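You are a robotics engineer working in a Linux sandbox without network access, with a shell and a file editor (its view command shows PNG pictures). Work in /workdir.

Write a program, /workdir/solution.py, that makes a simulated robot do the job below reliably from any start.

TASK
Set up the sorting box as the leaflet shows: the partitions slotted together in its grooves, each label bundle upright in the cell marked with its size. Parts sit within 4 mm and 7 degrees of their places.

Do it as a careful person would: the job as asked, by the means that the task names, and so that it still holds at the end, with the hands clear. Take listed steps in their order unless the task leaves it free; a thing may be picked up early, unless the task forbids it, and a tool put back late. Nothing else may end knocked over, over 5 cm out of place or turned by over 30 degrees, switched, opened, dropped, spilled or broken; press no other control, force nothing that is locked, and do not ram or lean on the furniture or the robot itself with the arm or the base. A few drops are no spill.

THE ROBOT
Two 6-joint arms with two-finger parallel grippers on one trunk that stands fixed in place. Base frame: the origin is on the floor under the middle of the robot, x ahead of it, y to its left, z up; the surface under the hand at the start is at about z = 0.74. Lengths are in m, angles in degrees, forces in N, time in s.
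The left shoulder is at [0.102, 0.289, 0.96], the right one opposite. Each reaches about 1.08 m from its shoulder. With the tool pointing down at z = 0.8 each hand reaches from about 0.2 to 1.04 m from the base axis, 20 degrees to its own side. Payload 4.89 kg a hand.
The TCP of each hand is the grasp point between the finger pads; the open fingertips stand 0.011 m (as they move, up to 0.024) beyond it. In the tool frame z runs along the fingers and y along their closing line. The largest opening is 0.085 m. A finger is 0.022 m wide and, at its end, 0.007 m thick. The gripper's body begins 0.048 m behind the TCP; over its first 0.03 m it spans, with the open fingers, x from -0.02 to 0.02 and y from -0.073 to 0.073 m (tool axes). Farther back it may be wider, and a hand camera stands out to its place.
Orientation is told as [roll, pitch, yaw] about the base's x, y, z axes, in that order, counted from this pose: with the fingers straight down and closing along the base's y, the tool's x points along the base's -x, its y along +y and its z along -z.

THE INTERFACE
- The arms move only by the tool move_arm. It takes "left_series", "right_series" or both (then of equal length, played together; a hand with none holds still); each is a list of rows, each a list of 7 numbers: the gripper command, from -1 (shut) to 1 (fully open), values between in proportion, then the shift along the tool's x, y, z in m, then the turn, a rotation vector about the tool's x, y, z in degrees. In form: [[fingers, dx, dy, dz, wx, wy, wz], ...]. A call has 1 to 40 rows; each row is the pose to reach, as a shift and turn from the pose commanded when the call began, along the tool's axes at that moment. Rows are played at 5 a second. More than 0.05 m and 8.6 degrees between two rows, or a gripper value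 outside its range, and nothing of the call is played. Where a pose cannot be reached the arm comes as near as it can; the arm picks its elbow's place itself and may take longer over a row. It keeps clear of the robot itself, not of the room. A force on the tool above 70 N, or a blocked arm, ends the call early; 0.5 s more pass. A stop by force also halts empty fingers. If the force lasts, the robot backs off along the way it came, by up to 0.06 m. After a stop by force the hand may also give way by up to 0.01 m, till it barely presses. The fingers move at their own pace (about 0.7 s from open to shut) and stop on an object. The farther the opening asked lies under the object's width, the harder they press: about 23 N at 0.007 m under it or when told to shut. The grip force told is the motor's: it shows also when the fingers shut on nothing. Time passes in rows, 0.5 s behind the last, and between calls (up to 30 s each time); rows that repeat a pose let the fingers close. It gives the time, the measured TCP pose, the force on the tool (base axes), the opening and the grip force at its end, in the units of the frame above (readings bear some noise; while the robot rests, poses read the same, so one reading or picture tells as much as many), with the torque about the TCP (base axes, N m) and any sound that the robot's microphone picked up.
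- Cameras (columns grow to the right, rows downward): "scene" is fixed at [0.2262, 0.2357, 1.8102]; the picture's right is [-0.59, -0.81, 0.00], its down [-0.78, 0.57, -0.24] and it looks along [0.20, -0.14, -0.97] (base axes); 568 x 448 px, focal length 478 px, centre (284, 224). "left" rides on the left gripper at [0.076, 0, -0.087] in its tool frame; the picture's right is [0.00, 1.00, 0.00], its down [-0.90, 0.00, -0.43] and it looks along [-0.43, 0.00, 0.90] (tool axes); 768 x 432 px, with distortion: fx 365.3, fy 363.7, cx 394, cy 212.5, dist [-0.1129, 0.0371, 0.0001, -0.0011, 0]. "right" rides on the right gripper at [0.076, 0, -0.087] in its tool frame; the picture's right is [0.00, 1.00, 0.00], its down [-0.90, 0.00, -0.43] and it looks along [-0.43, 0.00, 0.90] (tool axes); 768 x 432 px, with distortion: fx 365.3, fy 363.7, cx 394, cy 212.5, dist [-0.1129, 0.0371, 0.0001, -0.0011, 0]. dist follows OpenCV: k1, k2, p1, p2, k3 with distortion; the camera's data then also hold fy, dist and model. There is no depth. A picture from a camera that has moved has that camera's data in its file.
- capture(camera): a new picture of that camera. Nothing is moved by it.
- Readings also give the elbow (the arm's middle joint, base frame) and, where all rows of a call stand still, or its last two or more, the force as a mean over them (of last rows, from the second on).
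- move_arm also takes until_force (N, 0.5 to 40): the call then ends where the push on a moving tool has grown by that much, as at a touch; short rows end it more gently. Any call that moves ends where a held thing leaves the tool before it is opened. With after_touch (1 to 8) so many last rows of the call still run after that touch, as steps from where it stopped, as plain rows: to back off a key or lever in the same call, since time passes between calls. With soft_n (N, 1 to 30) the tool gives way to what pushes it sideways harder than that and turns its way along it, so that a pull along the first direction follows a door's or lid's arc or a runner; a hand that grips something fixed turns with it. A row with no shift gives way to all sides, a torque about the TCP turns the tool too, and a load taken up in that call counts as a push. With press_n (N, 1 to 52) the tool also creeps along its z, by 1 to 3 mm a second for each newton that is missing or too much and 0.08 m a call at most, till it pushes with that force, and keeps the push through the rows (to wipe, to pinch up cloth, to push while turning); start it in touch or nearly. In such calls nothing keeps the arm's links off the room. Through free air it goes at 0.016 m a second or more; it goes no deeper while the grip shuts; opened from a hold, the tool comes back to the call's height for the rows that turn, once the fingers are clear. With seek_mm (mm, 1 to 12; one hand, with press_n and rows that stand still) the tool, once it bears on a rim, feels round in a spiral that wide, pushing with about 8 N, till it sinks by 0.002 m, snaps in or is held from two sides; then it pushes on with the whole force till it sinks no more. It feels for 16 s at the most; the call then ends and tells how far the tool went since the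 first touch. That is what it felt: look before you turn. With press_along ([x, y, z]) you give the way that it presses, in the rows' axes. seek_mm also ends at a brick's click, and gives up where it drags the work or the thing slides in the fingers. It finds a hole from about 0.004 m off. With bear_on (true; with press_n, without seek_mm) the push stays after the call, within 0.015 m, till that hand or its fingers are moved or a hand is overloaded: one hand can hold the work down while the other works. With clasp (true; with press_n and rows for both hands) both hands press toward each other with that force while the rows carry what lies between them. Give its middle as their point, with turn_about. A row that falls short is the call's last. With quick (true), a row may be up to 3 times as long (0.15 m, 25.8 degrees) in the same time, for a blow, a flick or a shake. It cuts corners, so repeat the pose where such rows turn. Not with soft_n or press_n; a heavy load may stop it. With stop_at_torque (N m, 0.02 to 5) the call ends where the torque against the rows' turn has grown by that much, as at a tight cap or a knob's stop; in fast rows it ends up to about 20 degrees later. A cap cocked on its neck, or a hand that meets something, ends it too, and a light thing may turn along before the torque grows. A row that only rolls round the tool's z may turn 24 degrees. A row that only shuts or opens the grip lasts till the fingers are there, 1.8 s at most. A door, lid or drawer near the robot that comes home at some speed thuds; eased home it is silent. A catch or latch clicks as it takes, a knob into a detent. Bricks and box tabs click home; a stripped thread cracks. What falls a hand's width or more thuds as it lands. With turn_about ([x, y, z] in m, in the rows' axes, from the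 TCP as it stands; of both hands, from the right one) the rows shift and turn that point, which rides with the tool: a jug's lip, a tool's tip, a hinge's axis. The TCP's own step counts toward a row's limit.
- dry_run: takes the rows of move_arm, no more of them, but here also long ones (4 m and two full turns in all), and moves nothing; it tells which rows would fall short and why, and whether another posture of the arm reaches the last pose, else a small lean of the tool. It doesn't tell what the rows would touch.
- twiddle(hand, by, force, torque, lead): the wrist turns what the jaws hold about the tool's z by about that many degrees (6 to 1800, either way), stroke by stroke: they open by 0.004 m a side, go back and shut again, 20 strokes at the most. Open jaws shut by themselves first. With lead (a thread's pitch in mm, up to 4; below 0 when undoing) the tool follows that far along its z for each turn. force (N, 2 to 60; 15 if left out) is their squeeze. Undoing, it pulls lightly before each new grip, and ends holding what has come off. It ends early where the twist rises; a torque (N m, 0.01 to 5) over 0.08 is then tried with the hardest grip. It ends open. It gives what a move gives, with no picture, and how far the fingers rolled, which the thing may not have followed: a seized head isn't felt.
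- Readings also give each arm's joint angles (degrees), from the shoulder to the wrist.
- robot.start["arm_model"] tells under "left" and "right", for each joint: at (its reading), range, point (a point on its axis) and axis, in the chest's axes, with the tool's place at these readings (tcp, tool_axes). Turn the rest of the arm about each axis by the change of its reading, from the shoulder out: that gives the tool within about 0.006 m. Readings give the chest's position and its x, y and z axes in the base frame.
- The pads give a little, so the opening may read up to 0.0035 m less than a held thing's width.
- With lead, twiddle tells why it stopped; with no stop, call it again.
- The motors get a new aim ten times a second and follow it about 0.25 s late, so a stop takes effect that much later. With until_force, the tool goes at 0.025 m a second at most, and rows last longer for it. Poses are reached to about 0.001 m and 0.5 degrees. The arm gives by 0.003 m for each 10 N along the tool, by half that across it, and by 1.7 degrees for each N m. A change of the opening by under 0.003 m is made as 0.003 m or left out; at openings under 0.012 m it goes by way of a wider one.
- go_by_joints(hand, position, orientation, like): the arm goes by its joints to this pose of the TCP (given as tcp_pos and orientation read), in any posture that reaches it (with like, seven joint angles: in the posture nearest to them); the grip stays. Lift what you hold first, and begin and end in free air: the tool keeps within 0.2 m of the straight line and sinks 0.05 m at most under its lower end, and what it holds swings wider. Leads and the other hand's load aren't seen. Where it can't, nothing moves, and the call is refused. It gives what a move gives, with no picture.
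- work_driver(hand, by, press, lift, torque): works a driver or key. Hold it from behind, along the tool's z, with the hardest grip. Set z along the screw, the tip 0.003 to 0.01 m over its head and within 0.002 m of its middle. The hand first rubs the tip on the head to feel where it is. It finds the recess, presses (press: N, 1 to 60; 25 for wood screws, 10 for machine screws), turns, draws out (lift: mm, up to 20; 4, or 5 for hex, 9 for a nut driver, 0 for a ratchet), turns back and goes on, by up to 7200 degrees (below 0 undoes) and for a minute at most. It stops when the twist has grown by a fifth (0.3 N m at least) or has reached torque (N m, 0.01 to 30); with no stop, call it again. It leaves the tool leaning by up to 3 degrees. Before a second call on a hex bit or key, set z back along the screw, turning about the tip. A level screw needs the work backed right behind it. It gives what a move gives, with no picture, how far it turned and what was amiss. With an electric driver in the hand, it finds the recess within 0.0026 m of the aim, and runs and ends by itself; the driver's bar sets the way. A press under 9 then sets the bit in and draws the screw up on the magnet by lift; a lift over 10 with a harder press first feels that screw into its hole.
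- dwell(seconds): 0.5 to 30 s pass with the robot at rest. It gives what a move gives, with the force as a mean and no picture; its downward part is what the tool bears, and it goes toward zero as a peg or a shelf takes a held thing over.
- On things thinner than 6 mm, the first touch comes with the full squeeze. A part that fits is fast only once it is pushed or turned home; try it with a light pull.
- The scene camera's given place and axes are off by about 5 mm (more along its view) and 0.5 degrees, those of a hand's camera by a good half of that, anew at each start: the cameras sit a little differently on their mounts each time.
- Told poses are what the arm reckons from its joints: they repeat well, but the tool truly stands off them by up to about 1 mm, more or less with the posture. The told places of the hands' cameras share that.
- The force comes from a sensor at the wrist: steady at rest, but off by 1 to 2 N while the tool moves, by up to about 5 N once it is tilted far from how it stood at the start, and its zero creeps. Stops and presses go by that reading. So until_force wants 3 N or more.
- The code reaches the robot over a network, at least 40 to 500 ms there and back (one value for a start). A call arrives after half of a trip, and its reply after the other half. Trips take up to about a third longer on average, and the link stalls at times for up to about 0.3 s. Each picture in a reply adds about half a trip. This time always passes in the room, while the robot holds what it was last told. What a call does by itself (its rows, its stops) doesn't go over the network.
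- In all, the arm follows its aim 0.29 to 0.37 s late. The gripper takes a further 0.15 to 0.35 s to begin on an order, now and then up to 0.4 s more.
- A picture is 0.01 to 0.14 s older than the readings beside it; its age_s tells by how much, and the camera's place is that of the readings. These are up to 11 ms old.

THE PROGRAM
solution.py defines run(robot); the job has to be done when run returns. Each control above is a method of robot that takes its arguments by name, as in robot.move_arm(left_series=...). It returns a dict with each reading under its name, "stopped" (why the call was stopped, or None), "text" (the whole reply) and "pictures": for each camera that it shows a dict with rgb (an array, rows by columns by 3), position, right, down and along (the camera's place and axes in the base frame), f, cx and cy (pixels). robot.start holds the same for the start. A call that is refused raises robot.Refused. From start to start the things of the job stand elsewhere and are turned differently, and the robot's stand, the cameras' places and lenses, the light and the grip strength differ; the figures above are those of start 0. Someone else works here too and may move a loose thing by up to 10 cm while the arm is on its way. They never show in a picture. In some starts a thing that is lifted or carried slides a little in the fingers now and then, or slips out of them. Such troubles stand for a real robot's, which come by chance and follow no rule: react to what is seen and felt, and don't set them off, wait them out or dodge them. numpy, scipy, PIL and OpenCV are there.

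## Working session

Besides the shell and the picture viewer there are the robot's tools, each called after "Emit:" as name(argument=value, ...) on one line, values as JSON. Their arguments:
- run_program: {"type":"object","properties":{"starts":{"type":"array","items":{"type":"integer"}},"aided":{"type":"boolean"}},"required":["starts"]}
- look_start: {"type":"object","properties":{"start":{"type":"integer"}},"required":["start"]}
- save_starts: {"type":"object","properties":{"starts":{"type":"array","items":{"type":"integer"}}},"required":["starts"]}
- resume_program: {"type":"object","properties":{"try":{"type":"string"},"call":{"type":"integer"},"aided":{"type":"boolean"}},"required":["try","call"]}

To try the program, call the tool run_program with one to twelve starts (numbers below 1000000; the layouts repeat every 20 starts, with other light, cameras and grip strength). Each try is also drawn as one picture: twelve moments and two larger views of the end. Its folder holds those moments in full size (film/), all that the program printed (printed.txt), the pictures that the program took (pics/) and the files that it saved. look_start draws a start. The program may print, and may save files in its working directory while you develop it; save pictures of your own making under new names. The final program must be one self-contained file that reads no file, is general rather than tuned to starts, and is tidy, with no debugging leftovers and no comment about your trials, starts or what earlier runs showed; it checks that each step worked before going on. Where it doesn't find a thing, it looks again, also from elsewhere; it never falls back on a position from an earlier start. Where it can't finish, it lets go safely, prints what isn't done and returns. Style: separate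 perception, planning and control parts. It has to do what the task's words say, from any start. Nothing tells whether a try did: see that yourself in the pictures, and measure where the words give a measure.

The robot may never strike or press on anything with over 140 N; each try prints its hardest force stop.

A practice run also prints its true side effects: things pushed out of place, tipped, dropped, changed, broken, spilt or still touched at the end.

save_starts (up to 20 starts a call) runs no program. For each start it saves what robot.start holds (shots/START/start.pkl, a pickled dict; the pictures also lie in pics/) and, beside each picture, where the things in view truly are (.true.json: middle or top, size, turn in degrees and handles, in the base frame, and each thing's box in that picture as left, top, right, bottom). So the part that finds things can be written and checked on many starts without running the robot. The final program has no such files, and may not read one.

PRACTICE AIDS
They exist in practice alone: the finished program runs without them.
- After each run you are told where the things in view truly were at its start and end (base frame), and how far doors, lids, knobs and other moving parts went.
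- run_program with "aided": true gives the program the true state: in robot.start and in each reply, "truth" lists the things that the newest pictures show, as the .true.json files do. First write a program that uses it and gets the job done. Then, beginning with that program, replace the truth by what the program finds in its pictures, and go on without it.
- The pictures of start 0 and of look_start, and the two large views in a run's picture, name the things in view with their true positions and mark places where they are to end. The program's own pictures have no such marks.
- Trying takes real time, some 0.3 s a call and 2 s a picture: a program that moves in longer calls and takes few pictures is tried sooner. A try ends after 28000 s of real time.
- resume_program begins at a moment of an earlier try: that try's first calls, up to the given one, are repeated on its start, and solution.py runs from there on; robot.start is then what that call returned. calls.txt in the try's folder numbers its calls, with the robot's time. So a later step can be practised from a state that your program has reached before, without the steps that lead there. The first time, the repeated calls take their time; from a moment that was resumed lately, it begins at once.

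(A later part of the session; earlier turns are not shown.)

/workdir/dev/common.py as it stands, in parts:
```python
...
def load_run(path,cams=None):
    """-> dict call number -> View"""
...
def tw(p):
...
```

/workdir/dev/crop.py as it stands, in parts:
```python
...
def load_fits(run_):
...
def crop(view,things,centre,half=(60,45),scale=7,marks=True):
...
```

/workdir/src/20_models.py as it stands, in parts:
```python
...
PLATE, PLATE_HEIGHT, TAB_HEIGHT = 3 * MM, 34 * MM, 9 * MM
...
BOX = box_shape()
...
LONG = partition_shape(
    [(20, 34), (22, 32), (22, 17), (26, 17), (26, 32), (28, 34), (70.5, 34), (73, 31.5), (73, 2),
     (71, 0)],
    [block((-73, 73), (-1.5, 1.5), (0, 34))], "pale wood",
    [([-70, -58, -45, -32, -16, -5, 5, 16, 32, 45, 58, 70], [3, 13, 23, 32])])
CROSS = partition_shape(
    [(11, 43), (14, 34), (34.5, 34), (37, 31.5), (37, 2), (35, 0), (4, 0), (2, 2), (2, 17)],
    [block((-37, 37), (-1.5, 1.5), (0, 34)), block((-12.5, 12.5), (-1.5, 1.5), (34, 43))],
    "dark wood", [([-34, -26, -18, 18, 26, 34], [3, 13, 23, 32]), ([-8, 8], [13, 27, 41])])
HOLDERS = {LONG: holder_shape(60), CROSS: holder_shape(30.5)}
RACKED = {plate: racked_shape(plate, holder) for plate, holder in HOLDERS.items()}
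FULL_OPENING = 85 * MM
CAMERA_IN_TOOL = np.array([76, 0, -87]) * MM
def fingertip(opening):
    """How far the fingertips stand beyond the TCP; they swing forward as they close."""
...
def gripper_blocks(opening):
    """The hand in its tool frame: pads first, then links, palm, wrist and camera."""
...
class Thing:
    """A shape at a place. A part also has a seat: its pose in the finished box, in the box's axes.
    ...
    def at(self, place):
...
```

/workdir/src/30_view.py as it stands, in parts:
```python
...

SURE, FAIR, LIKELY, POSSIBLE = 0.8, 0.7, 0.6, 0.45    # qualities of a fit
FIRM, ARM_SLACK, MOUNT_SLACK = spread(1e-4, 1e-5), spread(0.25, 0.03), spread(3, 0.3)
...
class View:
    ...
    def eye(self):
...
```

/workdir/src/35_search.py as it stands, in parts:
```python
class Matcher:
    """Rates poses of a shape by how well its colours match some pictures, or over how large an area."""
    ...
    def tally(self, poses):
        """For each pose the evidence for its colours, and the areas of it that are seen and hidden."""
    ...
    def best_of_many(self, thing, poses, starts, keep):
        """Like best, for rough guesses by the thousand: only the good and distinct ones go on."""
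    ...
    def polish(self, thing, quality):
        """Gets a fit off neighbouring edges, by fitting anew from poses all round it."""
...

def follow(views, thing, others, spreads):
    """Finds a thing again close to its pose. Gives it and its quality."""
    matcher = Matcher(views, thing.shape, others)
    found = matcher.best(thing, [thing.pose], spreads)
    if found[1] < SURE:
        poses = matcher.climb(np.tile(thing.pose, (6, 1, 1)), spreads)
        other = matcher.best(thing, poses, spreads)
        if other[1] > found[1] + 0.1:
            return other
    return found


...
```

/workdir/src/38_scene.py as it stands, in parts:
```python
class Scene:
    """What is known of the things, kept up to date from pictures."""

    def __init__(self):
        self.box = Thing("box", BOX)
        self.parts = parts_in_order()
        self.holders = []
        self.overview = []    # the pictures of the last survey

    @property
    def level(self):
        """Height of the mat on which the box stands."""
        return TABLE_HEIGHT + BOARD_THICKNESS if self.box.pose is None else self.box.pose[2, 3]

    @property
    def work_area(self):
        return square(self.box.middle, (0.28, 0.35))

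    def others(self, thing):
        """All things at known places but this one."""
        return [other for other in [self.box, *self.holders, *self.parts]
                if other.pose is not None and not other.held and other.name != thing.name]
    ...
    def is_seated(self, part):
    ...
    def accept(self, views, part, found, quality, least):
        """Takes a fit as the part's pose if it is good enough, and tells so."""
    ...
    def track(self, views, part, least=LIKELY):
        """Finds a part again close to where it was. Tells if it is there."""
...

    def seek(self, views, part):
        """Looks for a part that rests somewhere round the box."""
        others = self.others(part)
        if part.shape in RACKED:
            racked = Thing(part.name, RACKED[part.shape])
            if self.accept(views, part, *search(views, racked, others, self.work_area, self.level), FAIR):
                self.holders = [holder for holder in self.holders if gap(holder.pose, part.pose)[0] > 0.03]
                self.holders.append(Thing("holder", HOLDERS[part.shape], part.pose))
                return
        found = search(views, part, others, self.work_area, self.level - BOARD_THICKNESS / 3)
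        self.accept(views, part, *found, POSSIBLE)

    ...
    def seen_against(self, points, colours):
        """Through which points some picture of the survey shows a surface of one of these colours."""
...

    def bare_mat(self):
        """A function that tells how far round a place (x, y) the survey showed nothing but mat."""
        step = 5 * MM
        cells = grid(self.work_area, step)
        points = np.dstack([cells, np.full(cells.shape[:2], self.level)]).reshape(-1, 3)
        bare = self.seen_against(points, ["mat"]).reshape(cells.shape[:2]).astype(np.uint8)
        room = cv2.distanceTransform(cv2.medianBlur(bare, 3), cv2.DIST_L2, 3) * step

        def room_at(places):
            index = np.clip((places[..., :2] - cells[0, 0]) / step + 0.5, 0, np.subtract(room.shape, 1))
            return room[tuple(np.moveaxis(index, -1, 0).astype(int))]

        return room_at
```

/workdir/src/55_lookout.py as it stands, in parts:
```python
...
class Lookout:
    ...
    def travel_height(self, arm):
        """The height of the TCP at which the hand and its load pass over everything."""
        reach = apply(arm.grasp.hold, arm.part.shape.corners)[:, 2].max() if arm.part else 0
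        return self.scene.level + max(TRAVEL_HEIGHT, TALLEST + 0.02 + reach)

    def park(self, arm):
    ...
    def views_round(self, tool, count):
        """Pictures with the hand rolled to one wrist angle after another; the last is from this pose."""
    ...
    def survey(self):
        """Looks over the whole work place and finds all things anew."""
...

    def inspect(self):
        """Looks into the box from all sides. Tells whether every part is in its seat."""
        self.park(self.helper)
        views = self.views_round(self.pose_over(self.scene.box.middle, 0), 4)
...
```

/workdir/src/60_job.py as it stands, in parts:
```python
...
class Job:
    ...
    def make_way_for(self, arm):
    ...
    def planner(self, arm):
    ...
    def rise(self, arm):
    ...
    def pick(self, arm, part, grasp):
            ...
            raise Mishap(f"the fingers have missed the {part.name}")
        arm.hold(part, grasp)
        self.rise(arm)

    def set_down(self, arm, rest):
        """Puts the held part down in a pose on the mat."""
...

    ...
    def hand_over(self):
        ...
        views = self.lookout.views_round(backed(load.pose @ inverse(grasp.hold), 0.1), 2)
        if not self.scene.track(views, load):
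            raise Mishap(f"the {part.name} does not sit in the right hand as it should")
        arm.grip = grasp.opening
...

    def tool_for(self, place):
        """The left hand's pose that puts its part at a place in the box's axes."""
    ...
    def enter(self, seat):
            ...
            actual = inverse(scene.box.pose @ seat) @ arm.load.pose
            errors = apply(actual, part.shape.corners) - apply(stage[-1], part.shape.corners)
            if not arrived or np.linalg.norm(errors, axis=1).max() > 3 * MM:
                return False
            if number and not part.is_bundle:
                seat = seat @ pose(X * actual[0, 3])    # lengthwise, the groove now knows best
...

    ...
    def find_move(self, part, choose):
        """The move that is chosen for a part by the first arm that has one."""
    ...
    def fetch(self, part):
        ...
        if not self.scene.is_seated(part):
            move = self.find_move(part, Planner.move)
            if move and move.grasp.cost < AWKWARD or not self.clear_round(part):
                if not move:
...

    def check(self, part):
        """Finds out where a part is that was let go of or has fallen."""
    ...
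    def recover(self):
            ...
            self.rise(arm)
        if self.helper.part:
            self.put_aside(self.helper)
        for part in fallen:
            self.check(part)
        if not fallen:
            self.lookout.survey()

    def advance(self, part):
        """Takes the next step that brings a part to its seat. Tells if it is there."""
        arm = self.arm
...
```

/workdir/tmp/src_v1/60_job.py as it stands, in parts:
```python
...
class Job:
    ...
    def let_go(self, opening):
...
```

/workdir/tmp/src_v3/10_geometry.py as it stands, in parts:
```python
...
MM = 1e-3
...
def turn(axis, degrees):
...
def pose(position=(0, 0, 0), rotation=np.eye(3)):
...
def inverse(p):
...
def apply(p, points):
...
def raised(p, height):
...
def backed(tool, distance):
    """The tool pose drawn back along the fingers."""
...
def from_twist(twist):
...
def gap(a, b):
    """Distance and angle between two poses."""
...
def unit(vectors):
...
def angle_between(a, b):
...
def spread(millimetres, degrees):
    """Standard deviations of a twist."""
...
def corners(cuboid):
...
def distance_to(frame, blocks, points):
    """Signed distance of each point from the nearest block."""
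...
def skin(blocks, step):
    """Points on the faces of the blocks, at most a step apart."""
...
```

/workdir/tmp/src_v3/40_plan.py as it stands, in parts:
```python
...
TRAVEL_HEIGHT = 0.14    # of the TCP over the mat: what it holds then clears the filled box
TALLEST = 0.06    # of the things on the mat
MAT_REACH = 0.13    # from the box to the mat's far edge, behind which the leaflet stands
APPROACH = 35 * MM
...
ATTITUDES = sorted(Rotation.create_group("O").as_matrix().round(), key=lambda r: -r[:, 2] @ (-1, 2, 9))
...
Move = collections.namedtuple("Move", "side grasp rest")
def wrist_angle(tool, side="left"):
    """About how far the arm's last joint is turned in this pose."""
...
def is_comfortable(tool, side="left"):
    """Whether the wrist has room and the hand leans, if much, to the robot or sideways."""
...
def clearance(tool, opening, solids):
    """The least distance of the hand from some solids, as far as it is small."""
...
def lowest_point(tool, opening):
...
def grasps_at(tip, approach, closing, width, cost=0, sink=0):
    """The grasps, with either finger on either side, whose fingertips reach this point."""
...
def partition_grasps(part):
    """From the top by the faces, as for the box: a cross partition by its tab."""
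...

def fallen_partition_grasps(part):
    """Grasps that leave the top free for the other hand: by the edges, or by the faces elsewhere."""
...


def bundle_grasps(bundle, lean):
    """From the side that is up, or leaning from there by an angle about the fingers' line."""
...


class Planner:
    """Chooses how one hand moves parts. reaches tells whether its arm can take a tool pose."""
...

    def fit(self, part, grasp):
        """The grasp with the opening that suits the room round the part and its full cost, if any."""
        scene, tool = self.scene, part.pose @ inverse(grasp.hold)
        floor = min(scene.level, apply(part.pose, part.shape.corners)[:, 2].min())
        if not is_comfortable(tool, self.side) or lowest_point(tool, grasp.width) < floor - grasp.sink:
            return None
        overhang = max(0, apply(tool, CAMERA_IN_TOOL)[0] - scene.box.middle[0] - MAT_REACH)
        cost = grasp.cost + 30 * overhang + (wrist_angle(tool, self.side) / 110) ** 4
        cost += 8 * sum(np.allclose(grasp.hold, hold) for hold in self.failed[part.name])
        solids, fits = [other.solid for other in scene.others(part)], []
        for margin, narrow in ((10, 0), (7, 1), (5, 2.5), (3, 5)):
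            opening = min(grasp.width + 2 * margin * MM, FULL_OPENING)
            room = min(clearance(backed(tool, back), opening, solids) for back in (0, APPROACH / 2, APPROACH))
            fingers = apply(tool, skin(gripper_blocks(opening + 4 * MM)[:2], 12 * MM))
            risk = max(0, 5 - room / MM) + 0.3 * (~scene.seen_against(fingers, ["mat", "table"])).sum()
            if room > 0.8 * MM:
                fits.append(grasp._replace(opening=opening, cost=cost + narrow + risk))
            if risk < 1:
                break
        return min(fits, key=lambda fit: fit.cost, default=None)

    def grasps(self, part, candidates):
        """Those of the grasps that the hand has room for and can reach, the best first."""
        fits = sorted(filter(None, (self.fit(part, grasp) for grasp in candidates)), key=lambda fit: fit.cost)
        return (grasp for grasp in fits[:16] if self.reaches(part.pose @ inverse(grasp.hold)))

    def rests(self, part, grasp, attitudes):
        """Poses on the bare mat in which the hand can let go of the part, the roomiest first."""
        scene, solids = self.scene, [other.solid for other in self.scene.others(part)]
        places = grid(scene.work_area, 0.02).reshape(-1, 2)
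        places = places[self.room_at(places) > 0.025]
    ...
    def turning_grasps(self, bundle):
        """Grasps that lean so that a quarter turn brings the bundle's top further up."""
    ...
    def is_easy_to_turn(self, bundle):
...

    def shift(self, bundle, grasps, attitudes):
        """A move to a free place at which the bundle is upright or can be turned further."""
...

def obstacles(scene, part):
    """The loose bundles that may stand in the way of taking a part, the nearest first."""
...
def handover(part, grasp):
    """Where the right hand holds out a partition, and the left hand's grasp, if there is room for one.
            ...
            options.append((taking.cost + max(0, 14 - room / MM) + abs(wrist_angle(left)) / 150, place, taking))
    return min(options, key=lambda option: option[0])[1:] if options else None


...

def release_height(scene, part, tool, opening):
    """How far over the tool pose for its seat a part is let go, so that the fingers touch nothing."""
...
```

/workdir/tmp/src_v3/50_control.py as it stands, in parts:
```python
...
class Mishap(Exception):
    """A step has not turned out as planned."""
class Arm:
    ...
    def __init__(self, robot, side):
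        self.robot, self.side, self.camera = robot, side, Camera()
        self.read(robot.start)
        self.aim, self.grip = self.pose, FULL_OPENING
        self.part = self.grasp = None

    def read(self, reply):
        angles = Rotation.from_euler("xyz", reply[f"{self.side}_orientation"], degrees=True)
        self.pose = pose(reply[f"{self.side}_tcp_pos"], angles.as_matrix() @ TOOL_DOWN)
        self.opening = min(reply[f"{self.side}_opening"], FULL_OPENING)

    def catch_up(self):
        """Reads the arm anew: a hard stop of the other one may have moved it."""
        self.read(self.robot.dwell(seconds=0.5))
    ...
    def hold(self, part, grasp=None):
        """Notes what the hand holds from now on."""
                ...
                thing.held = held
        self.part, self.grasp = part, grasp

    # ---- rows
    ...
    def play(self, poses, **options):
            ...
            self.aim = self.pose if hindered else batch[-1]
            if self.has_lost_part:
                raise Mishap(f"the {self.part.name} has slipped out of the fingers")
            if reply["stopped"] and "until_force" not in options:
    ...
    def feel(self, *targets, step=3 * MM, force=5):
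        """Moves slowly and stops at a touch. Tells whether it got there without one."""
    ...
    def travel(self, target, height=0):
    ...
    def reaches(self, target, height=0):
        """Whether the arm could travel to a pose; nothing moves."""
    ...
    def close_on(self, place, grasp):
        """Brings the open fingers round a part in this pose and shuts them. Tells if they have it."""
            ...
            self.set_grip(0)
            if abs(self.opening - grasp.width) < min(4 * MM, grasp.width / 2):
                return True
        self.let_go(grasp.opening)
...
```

View /workdir/tmp/a.png

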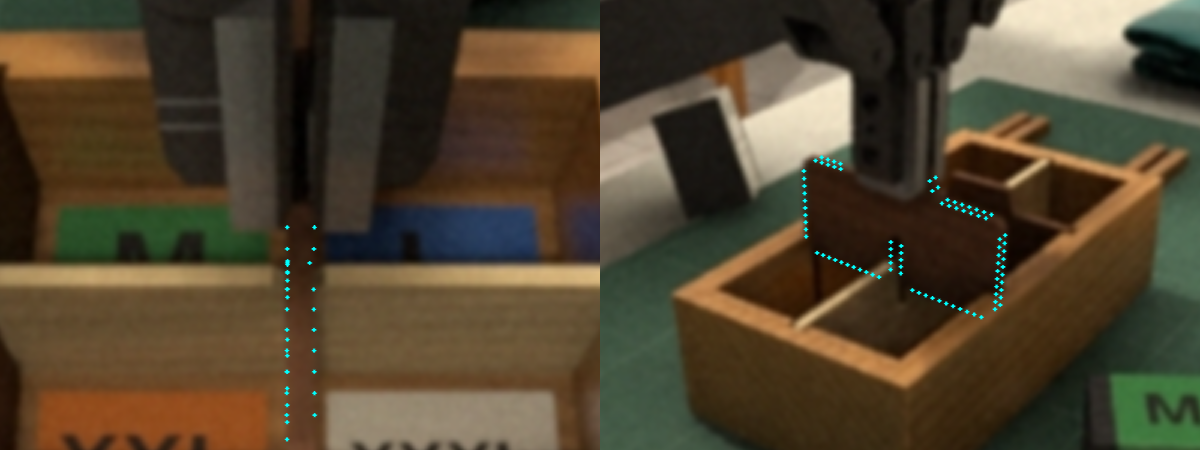

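```bash
cd /workdir && cp -r src tmp/src_v4 && python - <<'E'
p='src/40_plan.py'; s=open(p).read()
old=s[s.index('def fallen_partition_grasps'):s.index('def bundle_grasps')]
new='''def pinches(points, axis, closing, approach):
    """Grasps of a plate across one of its axes, all along it and at several depths.

    The fingers may close a little askew to that axis. Shallow grasps feel for what lies beneath.
    """
    across, grasps = np.cross(closing, approach), []
    along = points @ across
    for offset in np.linspace(along.min() + 4 * MM, along.max() - 4 * MM, int(np.ptp(along) / (7 * MM)) + 1):
        between = points[np.abs(along - offset) < 10 * MM]
        levels = between @ axis
        sides = [between[np.abs(levels - level) < 0.5 * MM] for level in (levels.min(), levels.max())]
        firsts = np.array([side[(side @ approach).argmin()] for side in sides])
        if np.ptp(levels) < np.ptp(points @ axis) * 0.75:
            continue
        for depth, cost in ((12, 0), (7, 1), (4, 2.5), (1.8, 3.5))[:2 if axis[1] else 4]:
            reach = (firsts @ approach).max() + depth * MM
            held = [side[side @ approach < reach] for side in sides]
            middle = np.mean([side.mean(0) for side in held], axis=0)
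            cost += np.linalg.norm(middle - points.mean(0)) / 0.04 + abs(middle @ across - offset) / 0.01
            tip = across * offset + approach * reach + closing * (middle @ closing)
            grasps += grasps_at(tip, approach, closing, np.ptp(levels), cost, 4 * MM * (depth < 5))
    return grasps


def fallen_partition_grasps(part):
    """Grasps from about above for a partition that lies anyhow: by its faces, its edges or its ends."""
    down, grasps = -part.pose[2, :3], []
    for axis in (Y, Z, X) if part.shape is CROSS else (Y, Z):
        slope = 90 - angle_between(axis, down)
        for askew in (0, np.clip(slope, -20, 20))[:1 + (abs(slope) > 4)]:
            closing = turn(unit(np.cross(down, axis)), askew) @ axis
            steepest = unit(down - closing * (down @ closing))
            for lean in (0, 18, -18, 36, -36):
                approach = turn(closing, lean) @ steepest
                slant = angle_between(approach, down)
                if slant < 55:
                    grasps += [grasp._replace(cost=grasp.cost + abs(askew) / 10 + slant / 25)
                               for grasp in pinches(part.shape.skin, axis, closing, approach)]
    return grasps


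def squared(grasp):
    """The grasp once the fingers have shut: they turn a plate square to themselves by its faces."""
    if grasp.width > 2 * PLATE:
        return grasp
    normal = grasp.hold[:3, 1] * np.sign(grasp.hold[1, 1])
    pivot = pose(Z * (fingertip(PLATE) - 6 * MM))
    swing = pose(rotation=turn(unit(np.cross(normal, Y)), angle_between(normal, Y)))
    return grasp._replace(hold=pivot @ swing @ inverse(pivot) @ grasp.hold)


'''
s=s.replace(old,new)
old=s[s.index('    def fit(self, part, grasp):'):s.index('    def rests(')]
new='''    def fit(self, part, grasp):
        """The grasp with the opening that suits the room round the part and its full cost, if any."""
        scene, tool = self.scene, part.pose @ inverse(grasp.hold)
        floor = min(scene.level, apply(part.pose, part.shape.corners)[:, 2].min())
        solids, fits = [other.solid for other in scene.others(part)], []
        if (not is_comfortable(tool, self.side) or lowest_point(tool, grasp.width) < floor - grasp.sink / 8
                or clearance(tool, grasp.width, solids) < 0.3 * MM):
            return None
        overhang = max(0, apply(tool, CAMERA_IN_TOOL)[0] - scene.box.middle[0] - MAT_REACH)
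        cost = grasp.cost + 30 * overhang + (wrist_angle(tool, self.side) / 110) ** 4
        cost += 8 * sum(np.less(gap(grasp.hold, hold), (6 * MM, 10)).all() for hold in self.failed[part.name])
        for margin, narrow in ((10, 0), (7, 1), (5, 2.5), (3, 5)):
            opening = min(grasp.width + 2 * margin * MM, FULL_OPENING)
            way = [backed(tool, back) for back in (0, APPROACH / 2, APPROACH)]
            room = min(clearance(place, opening, solids) for place in way)
            fingers = apply(tool, skin(gripper_blocks(opening + 4 * MM)[:2], 12 * MM))
            risk = max(0, 5 - room / MM) + 0.3 * scene.unknown(fingers).sum()
            if room > 0.8 * MM and min(clearance(place, opening, [part.solid]) for place in way) > 1.5 * MM:
                fits.append(grasp._replace(opening=opening, cost=cost + narrow + risk))
            if risk < 1:
                break
        return min(fits, key=lambda fit: fit.cost, default=None)

    def grasps(self, part, candidates):
        """Those of the grasps that the hand has room for and can reach, the best first."""
        fits = filter(None, (self.fit(part, grasp) for grasp in sorted(candidates, key=lambda g: g.cost)))
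        fits = sorted(itertools.islice(fits, 80), key=lambda fit: fit.cost)
        return (grasp for grasp in fits[:16] if self.reaches(part.pose @ inverse(grasp.hold)))

'''
s=s.replace(old,new)
old=s[s.index('    def shift('):s.index('def obstacles(')]
new='''    def shift(self, part, grasps, attitudes):
        """A move to a free place; a bundle is to be upright there, or fit to be turned further."""
        for grasp in itertools.islice(grasps, 4):
            for rest in itertools.islice(self.rests(part, squared(grasp), attitudes), 30):
                if not part.is_bundle or rest[2, 2] > 0.5 or self.is_easy_to_turn(part.at(rest)):
                    return Move(self.side, grasp, rest)
        return None

    def move_aside(self, part):
        """A move to a free place; the hand leans if it cannot get at a bundle otherwise."""
        choices = ([bundle_grasps(part, lean) for lean in (0, 25)] if part.is_bundle
                   else [fallen_partition_grasps(part)])
        moves = (self.shift(part, self.grasps(part, candidates), ATTITUDES) for candidates in choices)
        return next(filter(None, moves), None)

    def move_partition(self, part):
        """The left hand takes it for the box; the right one takes it to hand it over."""
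        if self.side == "left":
            grasps = self.grasps(part, partition_grasps(part))
        else:
            free = [grasp for grasp in fallen_partition_grasps(part) if leaves_top_free(part, grasp)]
            grasps = (grasp for grasp in self.grasps(part, free) if handover(part, squared(grasp)))
        return next((Move(self.side, grasp, None) for grasp in grasps), None)

    def move(self, part):
        """The next move that brings a part nearer to its seat, if this hand can make one."""
        if not part.is_bundle:
            return self.move_partition(part)
        if self.side == "right":
            return self.move_aside(part)
        if part.pose[2, 2] > 0.7:
            grasp = next(self.grasps(part, bundle_grasps(part, 0)), None)
            return Move(self.side, grasp, None) if grasp else self.move_aside(part)
        higher = [r for r in ATTITUDES if r[2, 2] > part.pose[2, 2] + 0.5]
        return self.shift(part, self.turning_grasps(part), higher) or self.move_aside(part)


def leaves_top_free(part, grasp):
    """Whether the hand keeps off the side from which the other one takes a partition."""
    tool = inverse(grasp.hold)
    top = apply(inverse(partition_grasps(part)[0].hold), Z * fingertip(PLATE))
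    on_top = distance_to(tool, gripper_blocks(grasp.width), top) < 12 * MM
    return tool[2, 2] > -0.6 and not (on_top and part.shape is CROSS)


'''
s=s.replace(old,new); open(p,'w').write(s)

p='src/38_scene.py'; s=open(p).read()
s=s.replace('''    def bare_mat(self):''','''    def unknown(self, points):
        """Which points are not known to be free, apart from the box."""
        by_box = distance_to(self.box.pose, [np.array([BOX.corners.min(0), BOX.corners.max(0) + Z])], points)
        return (by_box > 8 * MM) & ~self.seen_against(points, ["mat", "table"])

    def bare_mat(self):''')
open(p,'w').write(s)
E
cat > dev/t17.py <<'E'
# planner on the recorded states of fallen partitions: t17.py i n runs...
__name__='x'
exec(open('/workdir/dev/common.py').read())
def scenes(run_):
    V,ns,cams=load_run(run_); last=None
    for st in pickle.load(open(run_+'/states.pkl','rb')):
        sc=Scene(); sc.box.pose=st['box']
        for p,q in zip(sc.parts,st['parts']): p.pose=q
        sc.holders=[Thing('holder',HOLDERS[LONG if l else CROSS],p) for l,p in st['holders']]
        part=[p for p in sc.parts if p.name==st['part']][0]
        key=(part.name,part.middle)
        if last and last[0]==key[0] and np.linalg.norm(last[1]-key[1])<0.004: continue
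        last=key
        def load(st=st,sc=sc):
            for n,p,h,g in st['overview']:
                v=V[n]; v.pose=p; v.hands=h; v.camera.gains=g; sc.overview.append(v)
        yield st['t'],sc,part,load
def desc(part,m):
    if not m: return None
    g=m.grasp; tool=part.pose@inverse(g.hold); tip=apply(inverse(g.hold),Z*fingertip(g.width))
    return 'w%d/%d c%.1f tip%s lean%d%s'%(round(g.width*1e3),round(g.opening*1e3),g.cost,np.round(tip*1e3).astype(int).tolist(),angle_between(tool[:3,2],-Z),' rest' if m.rest is not None else '')
if 'NOMAIN' not in os.environ:
  k=0
  for run_ in sys.argv[3:]:
    for t,sc,part,load in scenes(run_):
        if part.is_bundle or any(gap(h.pose,part.pose)[0]<0.005 for h in sc.holders): continue
        k+=1
        if k%int(sys.argv[2])!=int(sys.argv[1]): continue
        load(); t0=time.time(); P={s:Planner(sc,s,lambda t:True,collections.defaultdict(list)) for s in ('left','right')}
        l=P['left'].move(part); r=P['right'].move(part)
        a=(not r or r.grasp.cost>6) and not l and (P['left'].move_aside(part) or P['right'].move_aside(part))
        print(run_[5:8]+run_[14:],'%.0f'%t,part.name[:5],np.round((part.middle-sc.box.pose[:3,3])*1e3).astype(int).tolist(),'up',np.round(part.pose[2,:3],1).tolist(),'L',desc(part,l),'R',desc(part,r),'A',desc(part,a),'%.0fs'%(time.time()-t0),flush=True)
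E
export OMP_NUM_THREADS=1; (python dev/t17.py 0 2 runs/01[567]* > tmp/o0.txt 2>&1 & python dev/t17.py 1 2 runs/01[567]* >tmp/o1.txt 2>&1; wait); sort -k1,1 -k2,2n tmp/o0.txt tmp/o1.txt | sed 's/, /,/g'
```

```text
01548 356 right [111,131,6] up [0.0,-1.0,0.2] L None R w74/85 c1.2 tip[0,3,15] lean0 A None 3s
01644 153 long  [28,48,55] up [0.4,0.0,0.9] L w3/23 c0.1 tip[0,0,20] lean22 R w3/23 c2.6 tip[-15,0,35] lean36 A None 2s
01644 319 left  [-116,155,3] up [0.0,1.0,-0.0] L None R w74/85 c2.7 tip[0,-2,22] lean0 A None 2s
01644 403 left  [-118,166,3] up [0.0,1.0,-0.0] L None R w74/85 c2.6 tip[0,-2,22] lean0 A None 2s
01644 594 right [9,46,53] up [0.9,-0.4,0.0] L None R w34/54 c1.7 tip[27,5,17] lean18 A None 2s
01644 960 right [6,47,44] up [-0.7,0.7,0.0] L None R w34/54 c1.0 tip[-27,-5,17] lean1 A None 4s
01648 235 long  [35,105,51] up [0.5,-0.0,0.9] L w3/23 c0.1 tip[0,0,20] lean30 R w3/23 c2.6 tip[-5,0,37] lean36 A None 3s
01648 361 left  [-19,116,7] up [0.1,-1.0,-0.2] L None R w34/54 c10.0 tip[26,2,17] lean10 A w43/63 c7.7 tip[6,2,22] lean10 rest 10s
01654 194 long  [50,102,17] up [0.0,-0.1,1.0] L w3/23 c1.9 tip[0,0,20] lean3 R None A None 1s
01654 373 right [-3,117,28] up [-0.2,0.3,0.9] L w3/23 c0.0 tip[0,0,35] lean18 R None A None 1s
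01661 206 left  [1,147,30] up [-0.0,0.0,1.0] L w3/23 c0.0 tip[0,0,35] lean0 R None A None 0s
01661 330 right [-10,16,54] up [0.1,0.9,-0.3] L None R w74/85 c0.4 tip[0,-7,21] lean4 A None 4s
01721 146 long  [8,-13,33] up [0.3,-1.0,0.0] L None R w34/54 c4.4 tip[69,2,17] lean1 A None 11s
01721 396 long  [-17,-4,48] up [0.0,-1.0,0.0] L None R w34/54 c1.6 tip[-35,10,17] lean0 A None 7s
01721 580 left  [-56,20,31] up [-0.8,-0.6,0.0] L None R w34/54 c0.8 tip[-26,4,17] lean0 A None 3s
01726 145 long  [0,25,35] up [0.3,-1.0,-0.0] L None R w34/54 c2.8 tip[62,2,17] lean2 A None 21s
01726 371 long  [-7,24,35] up [0.3,-1.0,-0.0] L None R w34/54 c2.8 tip[62,2,17] lean1 A None 13s
01726 608 right [27,-13,43] up [0.7,0.7,0.0] L None R w34/54 c1.0 tip[27,-5,17] lean2 A None 3s
01730 145 long  [-9,12,33] up [-0.3,1.0,-0.0] L None R w34/54 c4.3 tip[-69,-2,17] lean0 A None 5s
01730 303 long  [-11,10,33] up [-0.3,1.0,0.0] L None R w34/54 c4.3 tip[-69,-2,17] lean0 A None 5s
01730 382 long  [-13,9,33] up [-0.3,1.0,0.0] L None R w34/54 c4.3 tip[-69,-2,17] lean0 A None 5s
01730 746 long  [-18,4,32] up [-0.2,1.0,0.0] L None R w34/54 c5.5 tip[-69,1,17] lean1 A None 4s
01733 273 long  [19,106,38] up [-0.4,-0.9,0.0] L None R w34/54 c0.1 tip[-1,6,17] lean0 A None 4s
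01733 448 left  [0,24,54] up [-0.4,0.0,0.9] L w3/23 c0.0 tip[0,0,35] lean24 R w3/23 c2.5 tip[-30,0,23] lean36 A None 1s
01733 563 right [22,164,8] up [0.0,-1.0,-0.3] L None R w74/85 c0.2 tip[0,8,18] lean0 A None 2s
01733 878 right [36,-137,2] up [-0.0,1.0,-0.0] L None R w74/85 c3.8 tip[0,0,27] lean1 A None 1s
```

```bash
cd /workdir && cat > dev/drops.py <<'E'
# rough rigid-body drops of partitions along the carry path -> tmp/drops_K.pkl
import os; os.environ['NOMAIN']='1'
exec(open('/workdir/dev/t17.py').read())
K=int(sys.argv[1]); N=int(sys.argv[2]); rng=np.random.default_rng(K)
t,sc,part,load=next(scenes('runs/017_start33')); part=sc.parts[K]; start=part.pose
for p in sc.parts[:K]: p.pose=sc.box.pose@p.seat
lo,hi=[],[]   # axis aligned obstacles in the box frame
B=inverse(sc.box.pose)
for o in sc.others(part):
    if o.is_bundle: continue
    for b in o.shape.blocks:
        c=apply(B@o.pose,corners(b)); g=0.0007 if o.shape in RACKED else 0
        lo.append(c.min(0)-g); hi.append(c.max(0)+g)
lo.append([-1,-1,-1]); hi.append([1,1,0]); lo,hi=np.float32(lo),np.float32(hi)
pts=[]
for b in part.shape.blocks:
    q=skin([b*[1,0,1]+[[0,-1e-9,0],[0,1e-9,0]]],0.003); q=q[q[:,1]>0]
    edge=(np.abs(q[:,0]-b[:,0][:,None]).min(0)<1e-6)|(np.abs(q[:,2]-b[:,2][:,None]).min(0)<1e-6)
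    pts.append(q[edge])
pts=np.vstack(pts); com=np.array([0,0,0.0185 if K else 0.017]); pts=np.float32(pts-com); R0=0.0015
L=part.shape.corners[:,0].max()*2; I=np.float32([0.034**2,L**2+0.034**2,L**2])/12
u=rng.uniform(0,1.25,N); a=B@start; b=part.seat
x=np.zeros((N,3)); rot=[]; v=np.zeros((N,3))
for i in range(N):
    s=min(u[i],1); x[i]=a[:3,3]*(1-s)+b[:3,3]*s; top=0.14-(0.0594 if K else 0.0444)
    x[i,2]=top+com[2] if u[i]<1 else top+com[2]-(u[i]-1)*4*(top-0.06)
    if u[i]<1: v[i]=unit((b[:3,3]-a[:3,3])*[1,1,0])*rng.uniform(0,0.2)
    rot.append(turn(Z,90*s*(K>0))@Rotation.from_rotvec(rng.normal(size=3)*0.08).as_matrix())
Rm=np.float32(rot); w=np.float32(rng.normal(size=(N,3))*1.0); x=np.float32(x); v=np.float32(v); dt=2e-4
for step in range(4500):
    r=pts@Rm.transpose(0,2,1); p=x[:,None]+r
    F=np.zeros_like(p); cnt=np.zeros(N)
    for l,h in zip(lo,hi):
        near=((p>l-R0)&(p<h+R0)).all(-1)
        if not near.any(): continue
        i,j=np.nonzero(near); q=p[i,j]; o=np.maximum(l-q,q-h); sg=np.where(q-h>l-q,1,-1)
        out=np.maximum(o,0); d=np.linalg.norm(out,axis=1); ins=d==0
        n=np.where(ins[:,None],np.eye(3)[o.argmax(1)],out/(d[:,None]+1e-12))*sg; pen=R0-np.where(ins,o.max(1),d); ok=pen>0
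        i,j,n,pen=i[ok],j[ok],n[ok],pen[ok]; vel=v[i]+np.cross(w[i],r[i,j]); vn=(vel*n).sum(1); vt=vel-vn[:,None]*n
        fn=np.maximum(1.2e6*pen-500*vn,0); st=np.linalg.norm(vt,axis=1)+1e-9
        F[i,j]+=fn[:,None]*n-(np.minimum(0.6*fn,900*st)/st)[:,None]*vt; np.add.at(cnt,i,1)
    F/=np.maximum(cnt,1)[:,None,None].astype(np.float32)
    v+=dt*(F.sum(1)+np.float32([0,0,-9.81])); T=np.cross(r,F).sum(1)
    wb=np.einsum('nji,nj->ni',Rm,w); Tb=np.einsum('nji,nj->ni',Rm,T); wb+=dt*(Tb-np.cross(wb,I*wb))/I; w=np.einsum('nij,nj->ni',Rm,wb)
    x+=dt*v; Rm=np.float32(Rotation.from_rotvec(w*dt).as_matrix()@Rm)
out=[sc.box.pose@pose(x[i],Rotation.from_matrix(Rm[i]).as_matrix())@pose(-com) for i in range(N)]
print('still moving',(np.linalg.norm(v,axis=1)>0.02).sum()); pickle.dump(out,open('tmp/drops_%d.pkl'%K,'wb'))
E
export OMP_NUM_THREADS=1; time (python dev/drops.py 0 60 & (python dev/drops.py 1 60; python dev/drops.py 2 60); wait)
cat > dev/t18.py <<'E'
import os; os.environ['NOMAIN']='1'
exec(open('/workdir/dev/t17.py').read())
def drop_scene(K):
    t,sc,part,load=next(scenes('runs/017_start33')); load()
    for p in sc.parts[:K]: p.pose=sc.box.pose@p.seat
    sc.unknown=lambda pts: np.zeros(len(pts),bool)
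    for p in sc.parts[3:]: p.pose=None
    return sc,sc.parts[K]
if len(sys.argv)>1 and sys.argv[1].isdigit():
  for K in range(3):
    sc,part=drop_scene(K); tally=collections.Counter()
    for i,p in list(enumerate(pickle.load(open('tmp/drops_%d.pkl'%K,'rb'))))[int(sys.argv[1])::2]:
        part.pose=p
        if sc.is_seated(part): tally['seated']+=1; continue
        P={s:Planner(sc,s,lambda t:True,collections.defaultdict(list)) for s in ('left','right')}
        m=P['left'].move(part); how='L'
        if not m: m=P['right'].move(part); how='R'
        if not m: m=P['left'].move_aside(part); how='A'
        if not m: how='none'
        tally[how+('!' if m and m.grasp.cost>8 else '')]+=1
        if not m or m.grasp.cost>8: print(K,i,how,np.round(apply(inverse(sc.box.pose),part.middle)*1e3).astype(int).tolist(),'x',np.round((inverse(sc.box.pose)@p)[:3,0],1).tolist(),'n',np.round((inverse(sc.box.pose)@p)[:3,1],1).tolist(),desc(part,m),flush=True)
    print(K,dict(tally),flush=True)
E
(timeout 400 python dev/t18.py 0 > tmp/o0.txt 2>&1 & timeout 400 python dev/t18.py 1 >tmp/o1.txt 2>&1; wait); sort -k1,1 -k2,2n tmp/o0.txt tmp/o1.txt | sed 's/, /,/g'
```

```text
still moving 0
still moving 2
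still moving 2
0 {'R': 27,'L': 2,'R!': 1}
0 {'R': 28,'L': 2}
0 48 R [-150,42,6] x [1.0,0.3,0.0] n [0.1,-0.2,1.0] w34/40 c13.9 tip[28,0,17] lean13
1 {'R': 26,'R!': 1,'none': 1,'A': 1,'L': 1}
1 {'R': 28,'L': 1,'none': 1}
1 16 R [-122,-35,1] x [1.0,0.2,-0.0] n [-0.0,0.0,-1.0] w34/54 c9.1 tip[33,-1,17] lean18
1 18 none [-124,-31,1] x [0.9,0.4,0.0] n [-0.0,0.0,-1.0] None
1 43 none [-127,-28,6] x [0.9,0.4,0.0] n [-0.1,0.2,-1.0] None
2 {'R': 28,'L': 2}
real	0m29.248s
user	0m45.571s
sys	0m0.080s
```

```bash
cd /workdir && python - <<'E'
s=open('dev/drops.py').read()
s=s.replace("Rm=np.float32(rot);","if os.environ.get('WILD'):\n    rot=Rotation.random(N,random_state=K).as_matrix(); x=rng.uniform([-0.2,-0.09,0.13],[0.1,0.09,0.2],(N,3)); v*=0.5\nRm=np.float32(rot);")
open('dev/drops.py','w').write(s)
E
export OMP_NUM_THREADS=1; (WILD=1 python dev/drops.py 0 40 & (WILD=1 python dev/drops.py 1 60; WILD=1 python dev/drops.py 2 60); wait); (timeout 500 python dev/t18.py 0 > tmp/o0.txt 2>&1 & timeout 500 python dev/t18.py 1 >tmp/o1.txt 2>&1; wait); sort -k1,1 -k2,2n tmp/o0.txt tmp/o1.txt | sed 's/, /,/g'
```

```text
still moving 1
still moving 3
still moving 0
0 {'R': 18,'R!': 1,'L': 1}
0 {'R': 20}
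0 3 R [-116,58,6] x [0.9,0.3,-0.0] n [-0.1,0.2,-1.0] w34/54 c8.4 tip[-7,0,17] lean13
1 {'R': 30}
1 {'R': 30}
2 {'R': 28,'none': 1,'A': 1}
2 {'R': 30}
2 5 none [-59,71,1] x [1.0,-0.0,-0.0] n [0.0,0.0,-1.0] None
```

```bash
cd /workdir && python - <<'E'
p='src/50_control.py'; s=open(p).read()
s=s.replace('''        self.part = self.grasp = None

''','''        self.part = self.grasp = None
        self.has_lost_part = False

''',1)
s=s.replace('''        self.opening = min(reply[f"{self.side}_opening"], FULL_OPENING)
''','''        self.opening = min(reply[f"{self.side}_opening"], FULL_OPENING)
        if self.part and self.opening < PLATE / 2:
            self.has_lost_part = True
''')
s=s.replace('''        self.read(robot.start)
        self.aim, self.grip = self.pose, FULL_OPENING
        self.part = self.grasp = None
        self.has_lost_part = False
''','''        self.part, self.grasp, self.has_lost_part = None, None, False
        self.read(robot.start)
        self.aim, self.grip = self.pose, FULL_OPENING
''')
s=s.replace('''    @property
    def has_lost_part(self):
        return self.part is not None and self.opening < PLATE / 2

''','')
s=s.replace('''        self.part, self.grasp = part, grasp
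''','''        self.part, self.grasp, self.has_lost_part = part, grasp, False
''')
s=s.replace('''            if self.has_lost_part:
                raise''','''            if self.part and "left the tool" in (reply["stopped"] or ""):
                self.has_lost_part = True
            if self.has_lost_part:
                raise''')
s=s.replace('''            if abs(self.opening - grasp.width) < min(4 * MM, grasp.width / 2):
''','''            if max(grasp.width - 5 * MM, PLATE / 2) < self.opening < grasp.width + 4 * MM:
''')
open(p,'w').write(s)

p='src/60_job.py'; s=open(p).read()
s=s.replace('''        arm.hold(part, grasp)
        self.rise(arm)
''','''        arm.hold(part, squared(grasp))
        self.rise(arm)
''')
s=s.replace('''            errors = apply(actual, part.shape.corners) - apply(stage[-1], part.shape.corners)
            if not arrived or np.linalg.norm(errors, axis=1).max() > 3 * MM:
                return False
''','''            if not arrived or is_caught(part, actual, stage[-1]):
                return False
''')
s=s.replace('''            move = self.find_move(part, Planner.move)
''','''            move = self.find_move(part, Planner.move) or self.find_move(part, Planner.move_aside)
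''')
s=s.replace('''        if not self.scene.track(views, load):
''','''        if not self.scene.track_offered(views, load):
''')
open(p,'w').write(s)

p='src/40_plan.py'; s=open(p).read()
s=s.replace('''def release_height(''','''def is_caught(part, actual, planned):
    """Whether a lower corner of a part has stayed higher than planned, or has gone astray."""
    feet = part.shape.corners[part.shape.corners[:, 2] < 1 * MM]
    errors = apply(actual, feet) - apply(planned, feet)
    return errors[:, 2].max() > 3.3 * MM or np.abs(errors[:, :2]).max() > 3 * MM


def release_height(''')
open(p,'w').write(s)

p='src/38_scene.py'; s=open(p).read()
s=s.replace('''    def seek(self, views, part):''','''    def track_offered(self, views, load):
        """Finds a partition that a hand holds out; it may have swung in the fingers."""
        swings = Rotation.from_rotvec(np.random.default_rng(0).normal(0, 0.25, (2000, 3))).as_matrix()
        middle = pose(load.shape.middle)
        poses = load.pose @ middle @ np.array([pose(rotation=swing) for swing in swings]) @ inverse(middle)
        matcher = Matcher(views, load.shape, self.others(load), by_area=True)
        found, quality = follow(views, load, self.others(load), spread(3, 4))
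        if quality < GOOD:
            found, quality = max((found, quality), matcher.polish(*matcher.best_of_many(load, poses, 30, 8)),
                                 key=lambda fit: fit[1])
        return self.accept(views, load, found, quality, FAIR)

    def seek(self, views, part):''')
open(p,'w').write(s)
E
grep -n "hand_over" -A16 src/60_job.py | sed -n 1,20p; python - <<'E'
__name__='x'
exec(open('/workdir/dev/crop.py').read())
for run_ in sorted(glob.glob('runs/01[567]*')):
    F,build=load_fits(run_)
    for f in F:
        if f['kind']=='follow' and 'partition' in f['name'] and f['pose'][2,3]>0.95: print(run_,f['t'],f['name'][:5],'q%.2f'%f['q'],tw(inverse(f['pose'])@f['found']))
E
```

```text
62:    def hand_over(self):
63-        """Passes a partition from the right hand to the left one."""
64-        arm, helper, part = self.arm, self.helper, self.helper.part
65-        place, grasp = handover(part, helper.grasp)
66-        helper.travel(place @ inverse(helper.grasp.hold), self.lookout.travel_height(helper))
67-        load = helper.load
68-        views = self.lookout.views_round(backed(load.pose @ inverse(grasp.hold), 0.1), 2)
69-        if not self.scene.track_offered(views, load):
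70-            raise Mishap(f"the {part.name} does not sit in the right hand as it should")
71-        arm.grip = grasp.opening
72-        if not (arm.move(backed(load.pose @ inverse(grasp.hold), APPROACH)) and arm.close_on(load.pose, grasp)):
73-            raise Mishap(f"the left hand has missed the {part.name}")
74-        helper.let_go(helper.grasp.width + 10 * MM, 0.12)
75-        arm.hold(part, grasp)
76-
77-    def tool_for(self, place):
78-        """The left hand's pose that puts its part at a place in the box's axes."""
--
129:            self.hand_over()
130-
runs/015_start48 406.1 right q0.97 [-0.66 -5.59 -2.12] [-2.89 -0.95  0.69]
runs/016_start44 443.9 left  q0.98 [-0.56  0.99  0.63] [-0.07 -0.82 -0.26]
runs/016_start44 1002.7 right q0.84 [ 0.56 -1.19  1.12] [-0.39  0.37  0.09]
runs/016_start48 408.4 left  q1.01 [-1.5  -3.34  0.03] [-0.22  0.14  0.25]
runs/016_start61 372.5 right q0.84 [-1.13  7.9  -0.53] [ 7.36  1.07 -2.05]
runs/017_start21 433.6 long  q1.01 [-1.32 -1.5  -1.15] [-0.87  0.18  0.03]
runs/017_start26 414.2 long  q0.97 [-3.18 -0.68  1.43] [ 8.85  0.01 -0.85]
runs/017_start26 704.3 right q0.93 [0.37 2.32 1.26] [-0.76 -0.27 -0.65]
runs/017_start33 315.2 long  q1.08 [-0.58 -1.26  0.58] [-0.    0.3   0.69]
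runs/017_start33 687.3 right q1.03 [-0.47 -5.52  0.74] [-1.79  0.3   1.39]
runs/017_start33 993.6 right q0.92 [0.27 0.57 1.29] [0.02 0.11 0.06]
```

```bash
cd /workdir && python - <<'E'
p='src/38_scene.py'; s=open(p).read()
old=s[s.index('    def track_offered('):s.index('    def seek(self')]
new='''    def track_offered(self, views, load, fingertips):
        """Finds a partition that a hand holds out; it may have swung between the fingertips."""
        others = self.others(load)
        fits = [follow(views, load, others, spread(3, 4))]
        if fits[0][1] < PERFECT:
            fits.append(search_swung(views, load, others, fingertips))
        return self.accept(views, load, *max(fits, key=lambda fit: fit[1]), FAIR)

'''
s=s.replace(old,new); open(p,'w').write(s)
p='src/30_view.py'; s=open(p).read()
s=s.replace("SURE, FAIR, LIKELY, POSSIBLE = 0.8, 0.7, 0.6, 0.45 ","PERFECT, SURE, FAIR, LIKELY, POSSIBLE = 0.95, 0.8, 0.7, 0.6, 0.45 "); open(p,'w').write(s)
p='src/35_search.py'; s=open(p).read()
s=s.replace('''def follow(''','''def search_swung(views, load, others, pivot):
    """Looks for a held part that has swung, mostly about the pivot's y. Gives it and its quality."""
    matcher = Matcher(views, load.shape, others, by_area=True)
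    twists = matcher.random.normal(size=(4000, 6)) * spread(4, (10, 35, 10))
    poses = pivot @ np.array([from_twist(twist) for twist in twists]) @ inverse(pivot) @ load.pose
    return matcher.polish(*matcher.best_of_many(load, poses, 30, 8))


def follow(''',1); open(p,'w').write(s)

p='src/55_lookout.py'; s=open(p).read()
s=s.replace('''        reach = apply(arm.grasp.hold, arm.part.shape.corners)[:, 2].max() if arm.part else 0
        return self.scene.level + max(TRAVEL_HEIGHT, TALLEST + 0.02 + reach)
''','''        reach = np.linalg.norm(apply(arm.grasp.hold, arm.part.shape.corners), axis=1).max() if arm.part else 0
        return self.scene.level + max(TRAVEL_HEIGHT, TALLEST + 0.01 + reach)
''')
s=s.replace('''    def inspect(self):''','''    def measure_offer(self, taking):
        """Finds how the right hand holds a partition, from the side of the left hand's grasp."""
        helper, load = self.helper, self.helper.load
        views = self.views_round(backed(load.pose @ inverse(taking.hold), 0.1), 2)
        if not self.scene.track_offered(views, load, backed(helper.pose, -fingertip(helper.opening))):
            raise Mishap(f"the {load.name} does not sit in the right hand as it should")
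        helper.grasp = helper.grasp._replace(hold=inverse(helper.pose) @ load.pose)

    def inspect(self):''')
open(p,'w').write(s)

p='src/60_job.py'; s=open(p).read()
old=s[s.index('    def set_down('):s.index('    def tool_for(')]
new='''    def set_down(self, arm, rest, anyway=False):
        """Puts the held part down in a pose on the mat, or anyway on whatever it meets there."""
        part, tool, height = arm.part, rest @ inverse(arm.grasp.hold), self.lookout.travel_height(arm)
        if not arm.travel(raised(tool, height - tool[2, 3]), height):
            raise Mishap(f"the {arm.side} arm does not reach the place for the {part.name}")
        if arm.feel(raised(tool, 0.012), step=5 * MM, force=4) or gap(arm.pose, tool)[0] < 0.015:
            arm.feel(raised(tool, -8 * MM), step=2 * MM, force=4)
        elif not anyway:
            raise Mishap(f"something is in the way of the {part.name}")
        part.pose = rest
        arm.let_go(arm.grasp.opening)
        self.rise(arm)

    def put_aside(self, arm):
        """Puts the held part down wherever there is room."""
        rest = next(self.planner(arm).rests(arm.part, arm.grasp, ATTITUDES), None)
        if rest is None:
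            raise Mishap(f"there is no room to put the {arm.part.name} down")
        self.set_down(arm, rest, anyway=True)

    def offer(self):
        """Holds out the right hand's partition. Gives the grasp with which the left hand can take it."""
        helper = self.helper
        for _ in range(3):
            place, grasp = handover(helper.part, helper.grasp)
            if grasp is None:
                break
            self.make_way_for(helper)
            helper.travel(place @ inverse(helper.grasp.hold), self.lookout.travel_height(helper))
            self.lookout.measure_offer(grasp)
            tool = helper.load.pose @ inverse(grasp.hold)
            if gap(place, helper.load.pose)[1] < 12 and clearance(tool, grasp.opening, [helper.solid]) > 2 * MM:
                return grasp
        raise Mishap(f"there is no room for both hands on the {helper.part.name}")

    def hand_over(self):
        """Passes a partition from the right hand to the left one."""
        arm, helper, part = self.arm, self.helper, self.helper.part
        grasp = self.offer()
        arm.grip, place = grasp.opening, helper.load.pose
        if not (arm.move(backed(place @ inverse(grasp.hold), APPROACH)) and arm.close_on(place, grasp)):
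            raise Mishap(f"the left hand has missed the {part.name}")
        helper.let_go(helper.grasp.width + 10 * MM, 0.12)
        arm.hold(part, grasp)

'''
s=s.replace(old,new)
s=s.replace('''        if self.helper.part:
            self.put_aside(self.helper)
        for part in fallen:
            self.check(part)
        if not fallen:
            self.lookout.survey()
''','''        for part in fallen:
            self.check(part)
        if not fallen:
            self.lookout.survey()
        if self.helper.part:
            self.put_aside(self.helper)
''')
open(p,'w').write(s)
p='src/40_plan.py'; s=open(p).read()
s=s.replace("if options else None\n","if options else (None, None)\n").replace("if handover(part, squared(grasp)))","if handover(part, squared(grasp))[1])")
open(p,'w').write(s)
E
sed -n '/def recover/,/def advance/p' src/60_job.py; sed -n '/^def handover/,/^def choose/p' src/40_plan.py
```

```text
    def recover(self):
        """Gets the hands clear after a mishap, and finds what has fallen or moved."""
        for arm in self.arms:
            arm.catch_up()
        fallen = [arm.part for arm in self.arms if arm.has_lost_part]
        for arm in self.arms:
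            if arm.has_lost_part:
                self.scene.note_fall(arm.part, arm.load.pose)
                arm.hold(None)
            self.rise(arm)
        for part in fallen:
            self.check(part)
        if not fallen:
            self.lookout.survey()
        if self.helper.part:
            self.put_aside(self.helper)

    def advance(self, part):
def handover(part, grasp):
    """Where the right hand holds out a partition, and the left hand's grasp, if there is room for one.

    Each hand comes from its own side, and both lean alike.
    """
    across, down = unit(grasp.hold[2, :3] + Z), unit(grasp.hold[2, :3] - Z + Y * 1e-6)
    options = []
    for taking in partition_grasps(part):
        rotation = np.array([np.cross(down, across), across, -down])
        place = pose((0.45, 0, 1.0) - rotation @ part.shape.middle, rotation)
        left, right = place @ inverse(taking.hold), place @ inverse(grasp.hold)
        taking = taking._replace(opening=PLATE + 20 * MM)
        room = clearance(left, taking.opening, [(right, gripper_blocks(grasp.width + 10 * MM))])
        if room > 3 * MM and max(abs(wrist_angle(left)), abs(wrist_angle(right, "right"))) < 155:
            options.append((taking.cost + max(0, 14 - room / MM) + abs(wrist_angle(left)) / 150, place, taking))
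    return min(options, key=lambda option: option[0])[1:] if options else (None, None)


def choose_seat(scene, part, hold):
```

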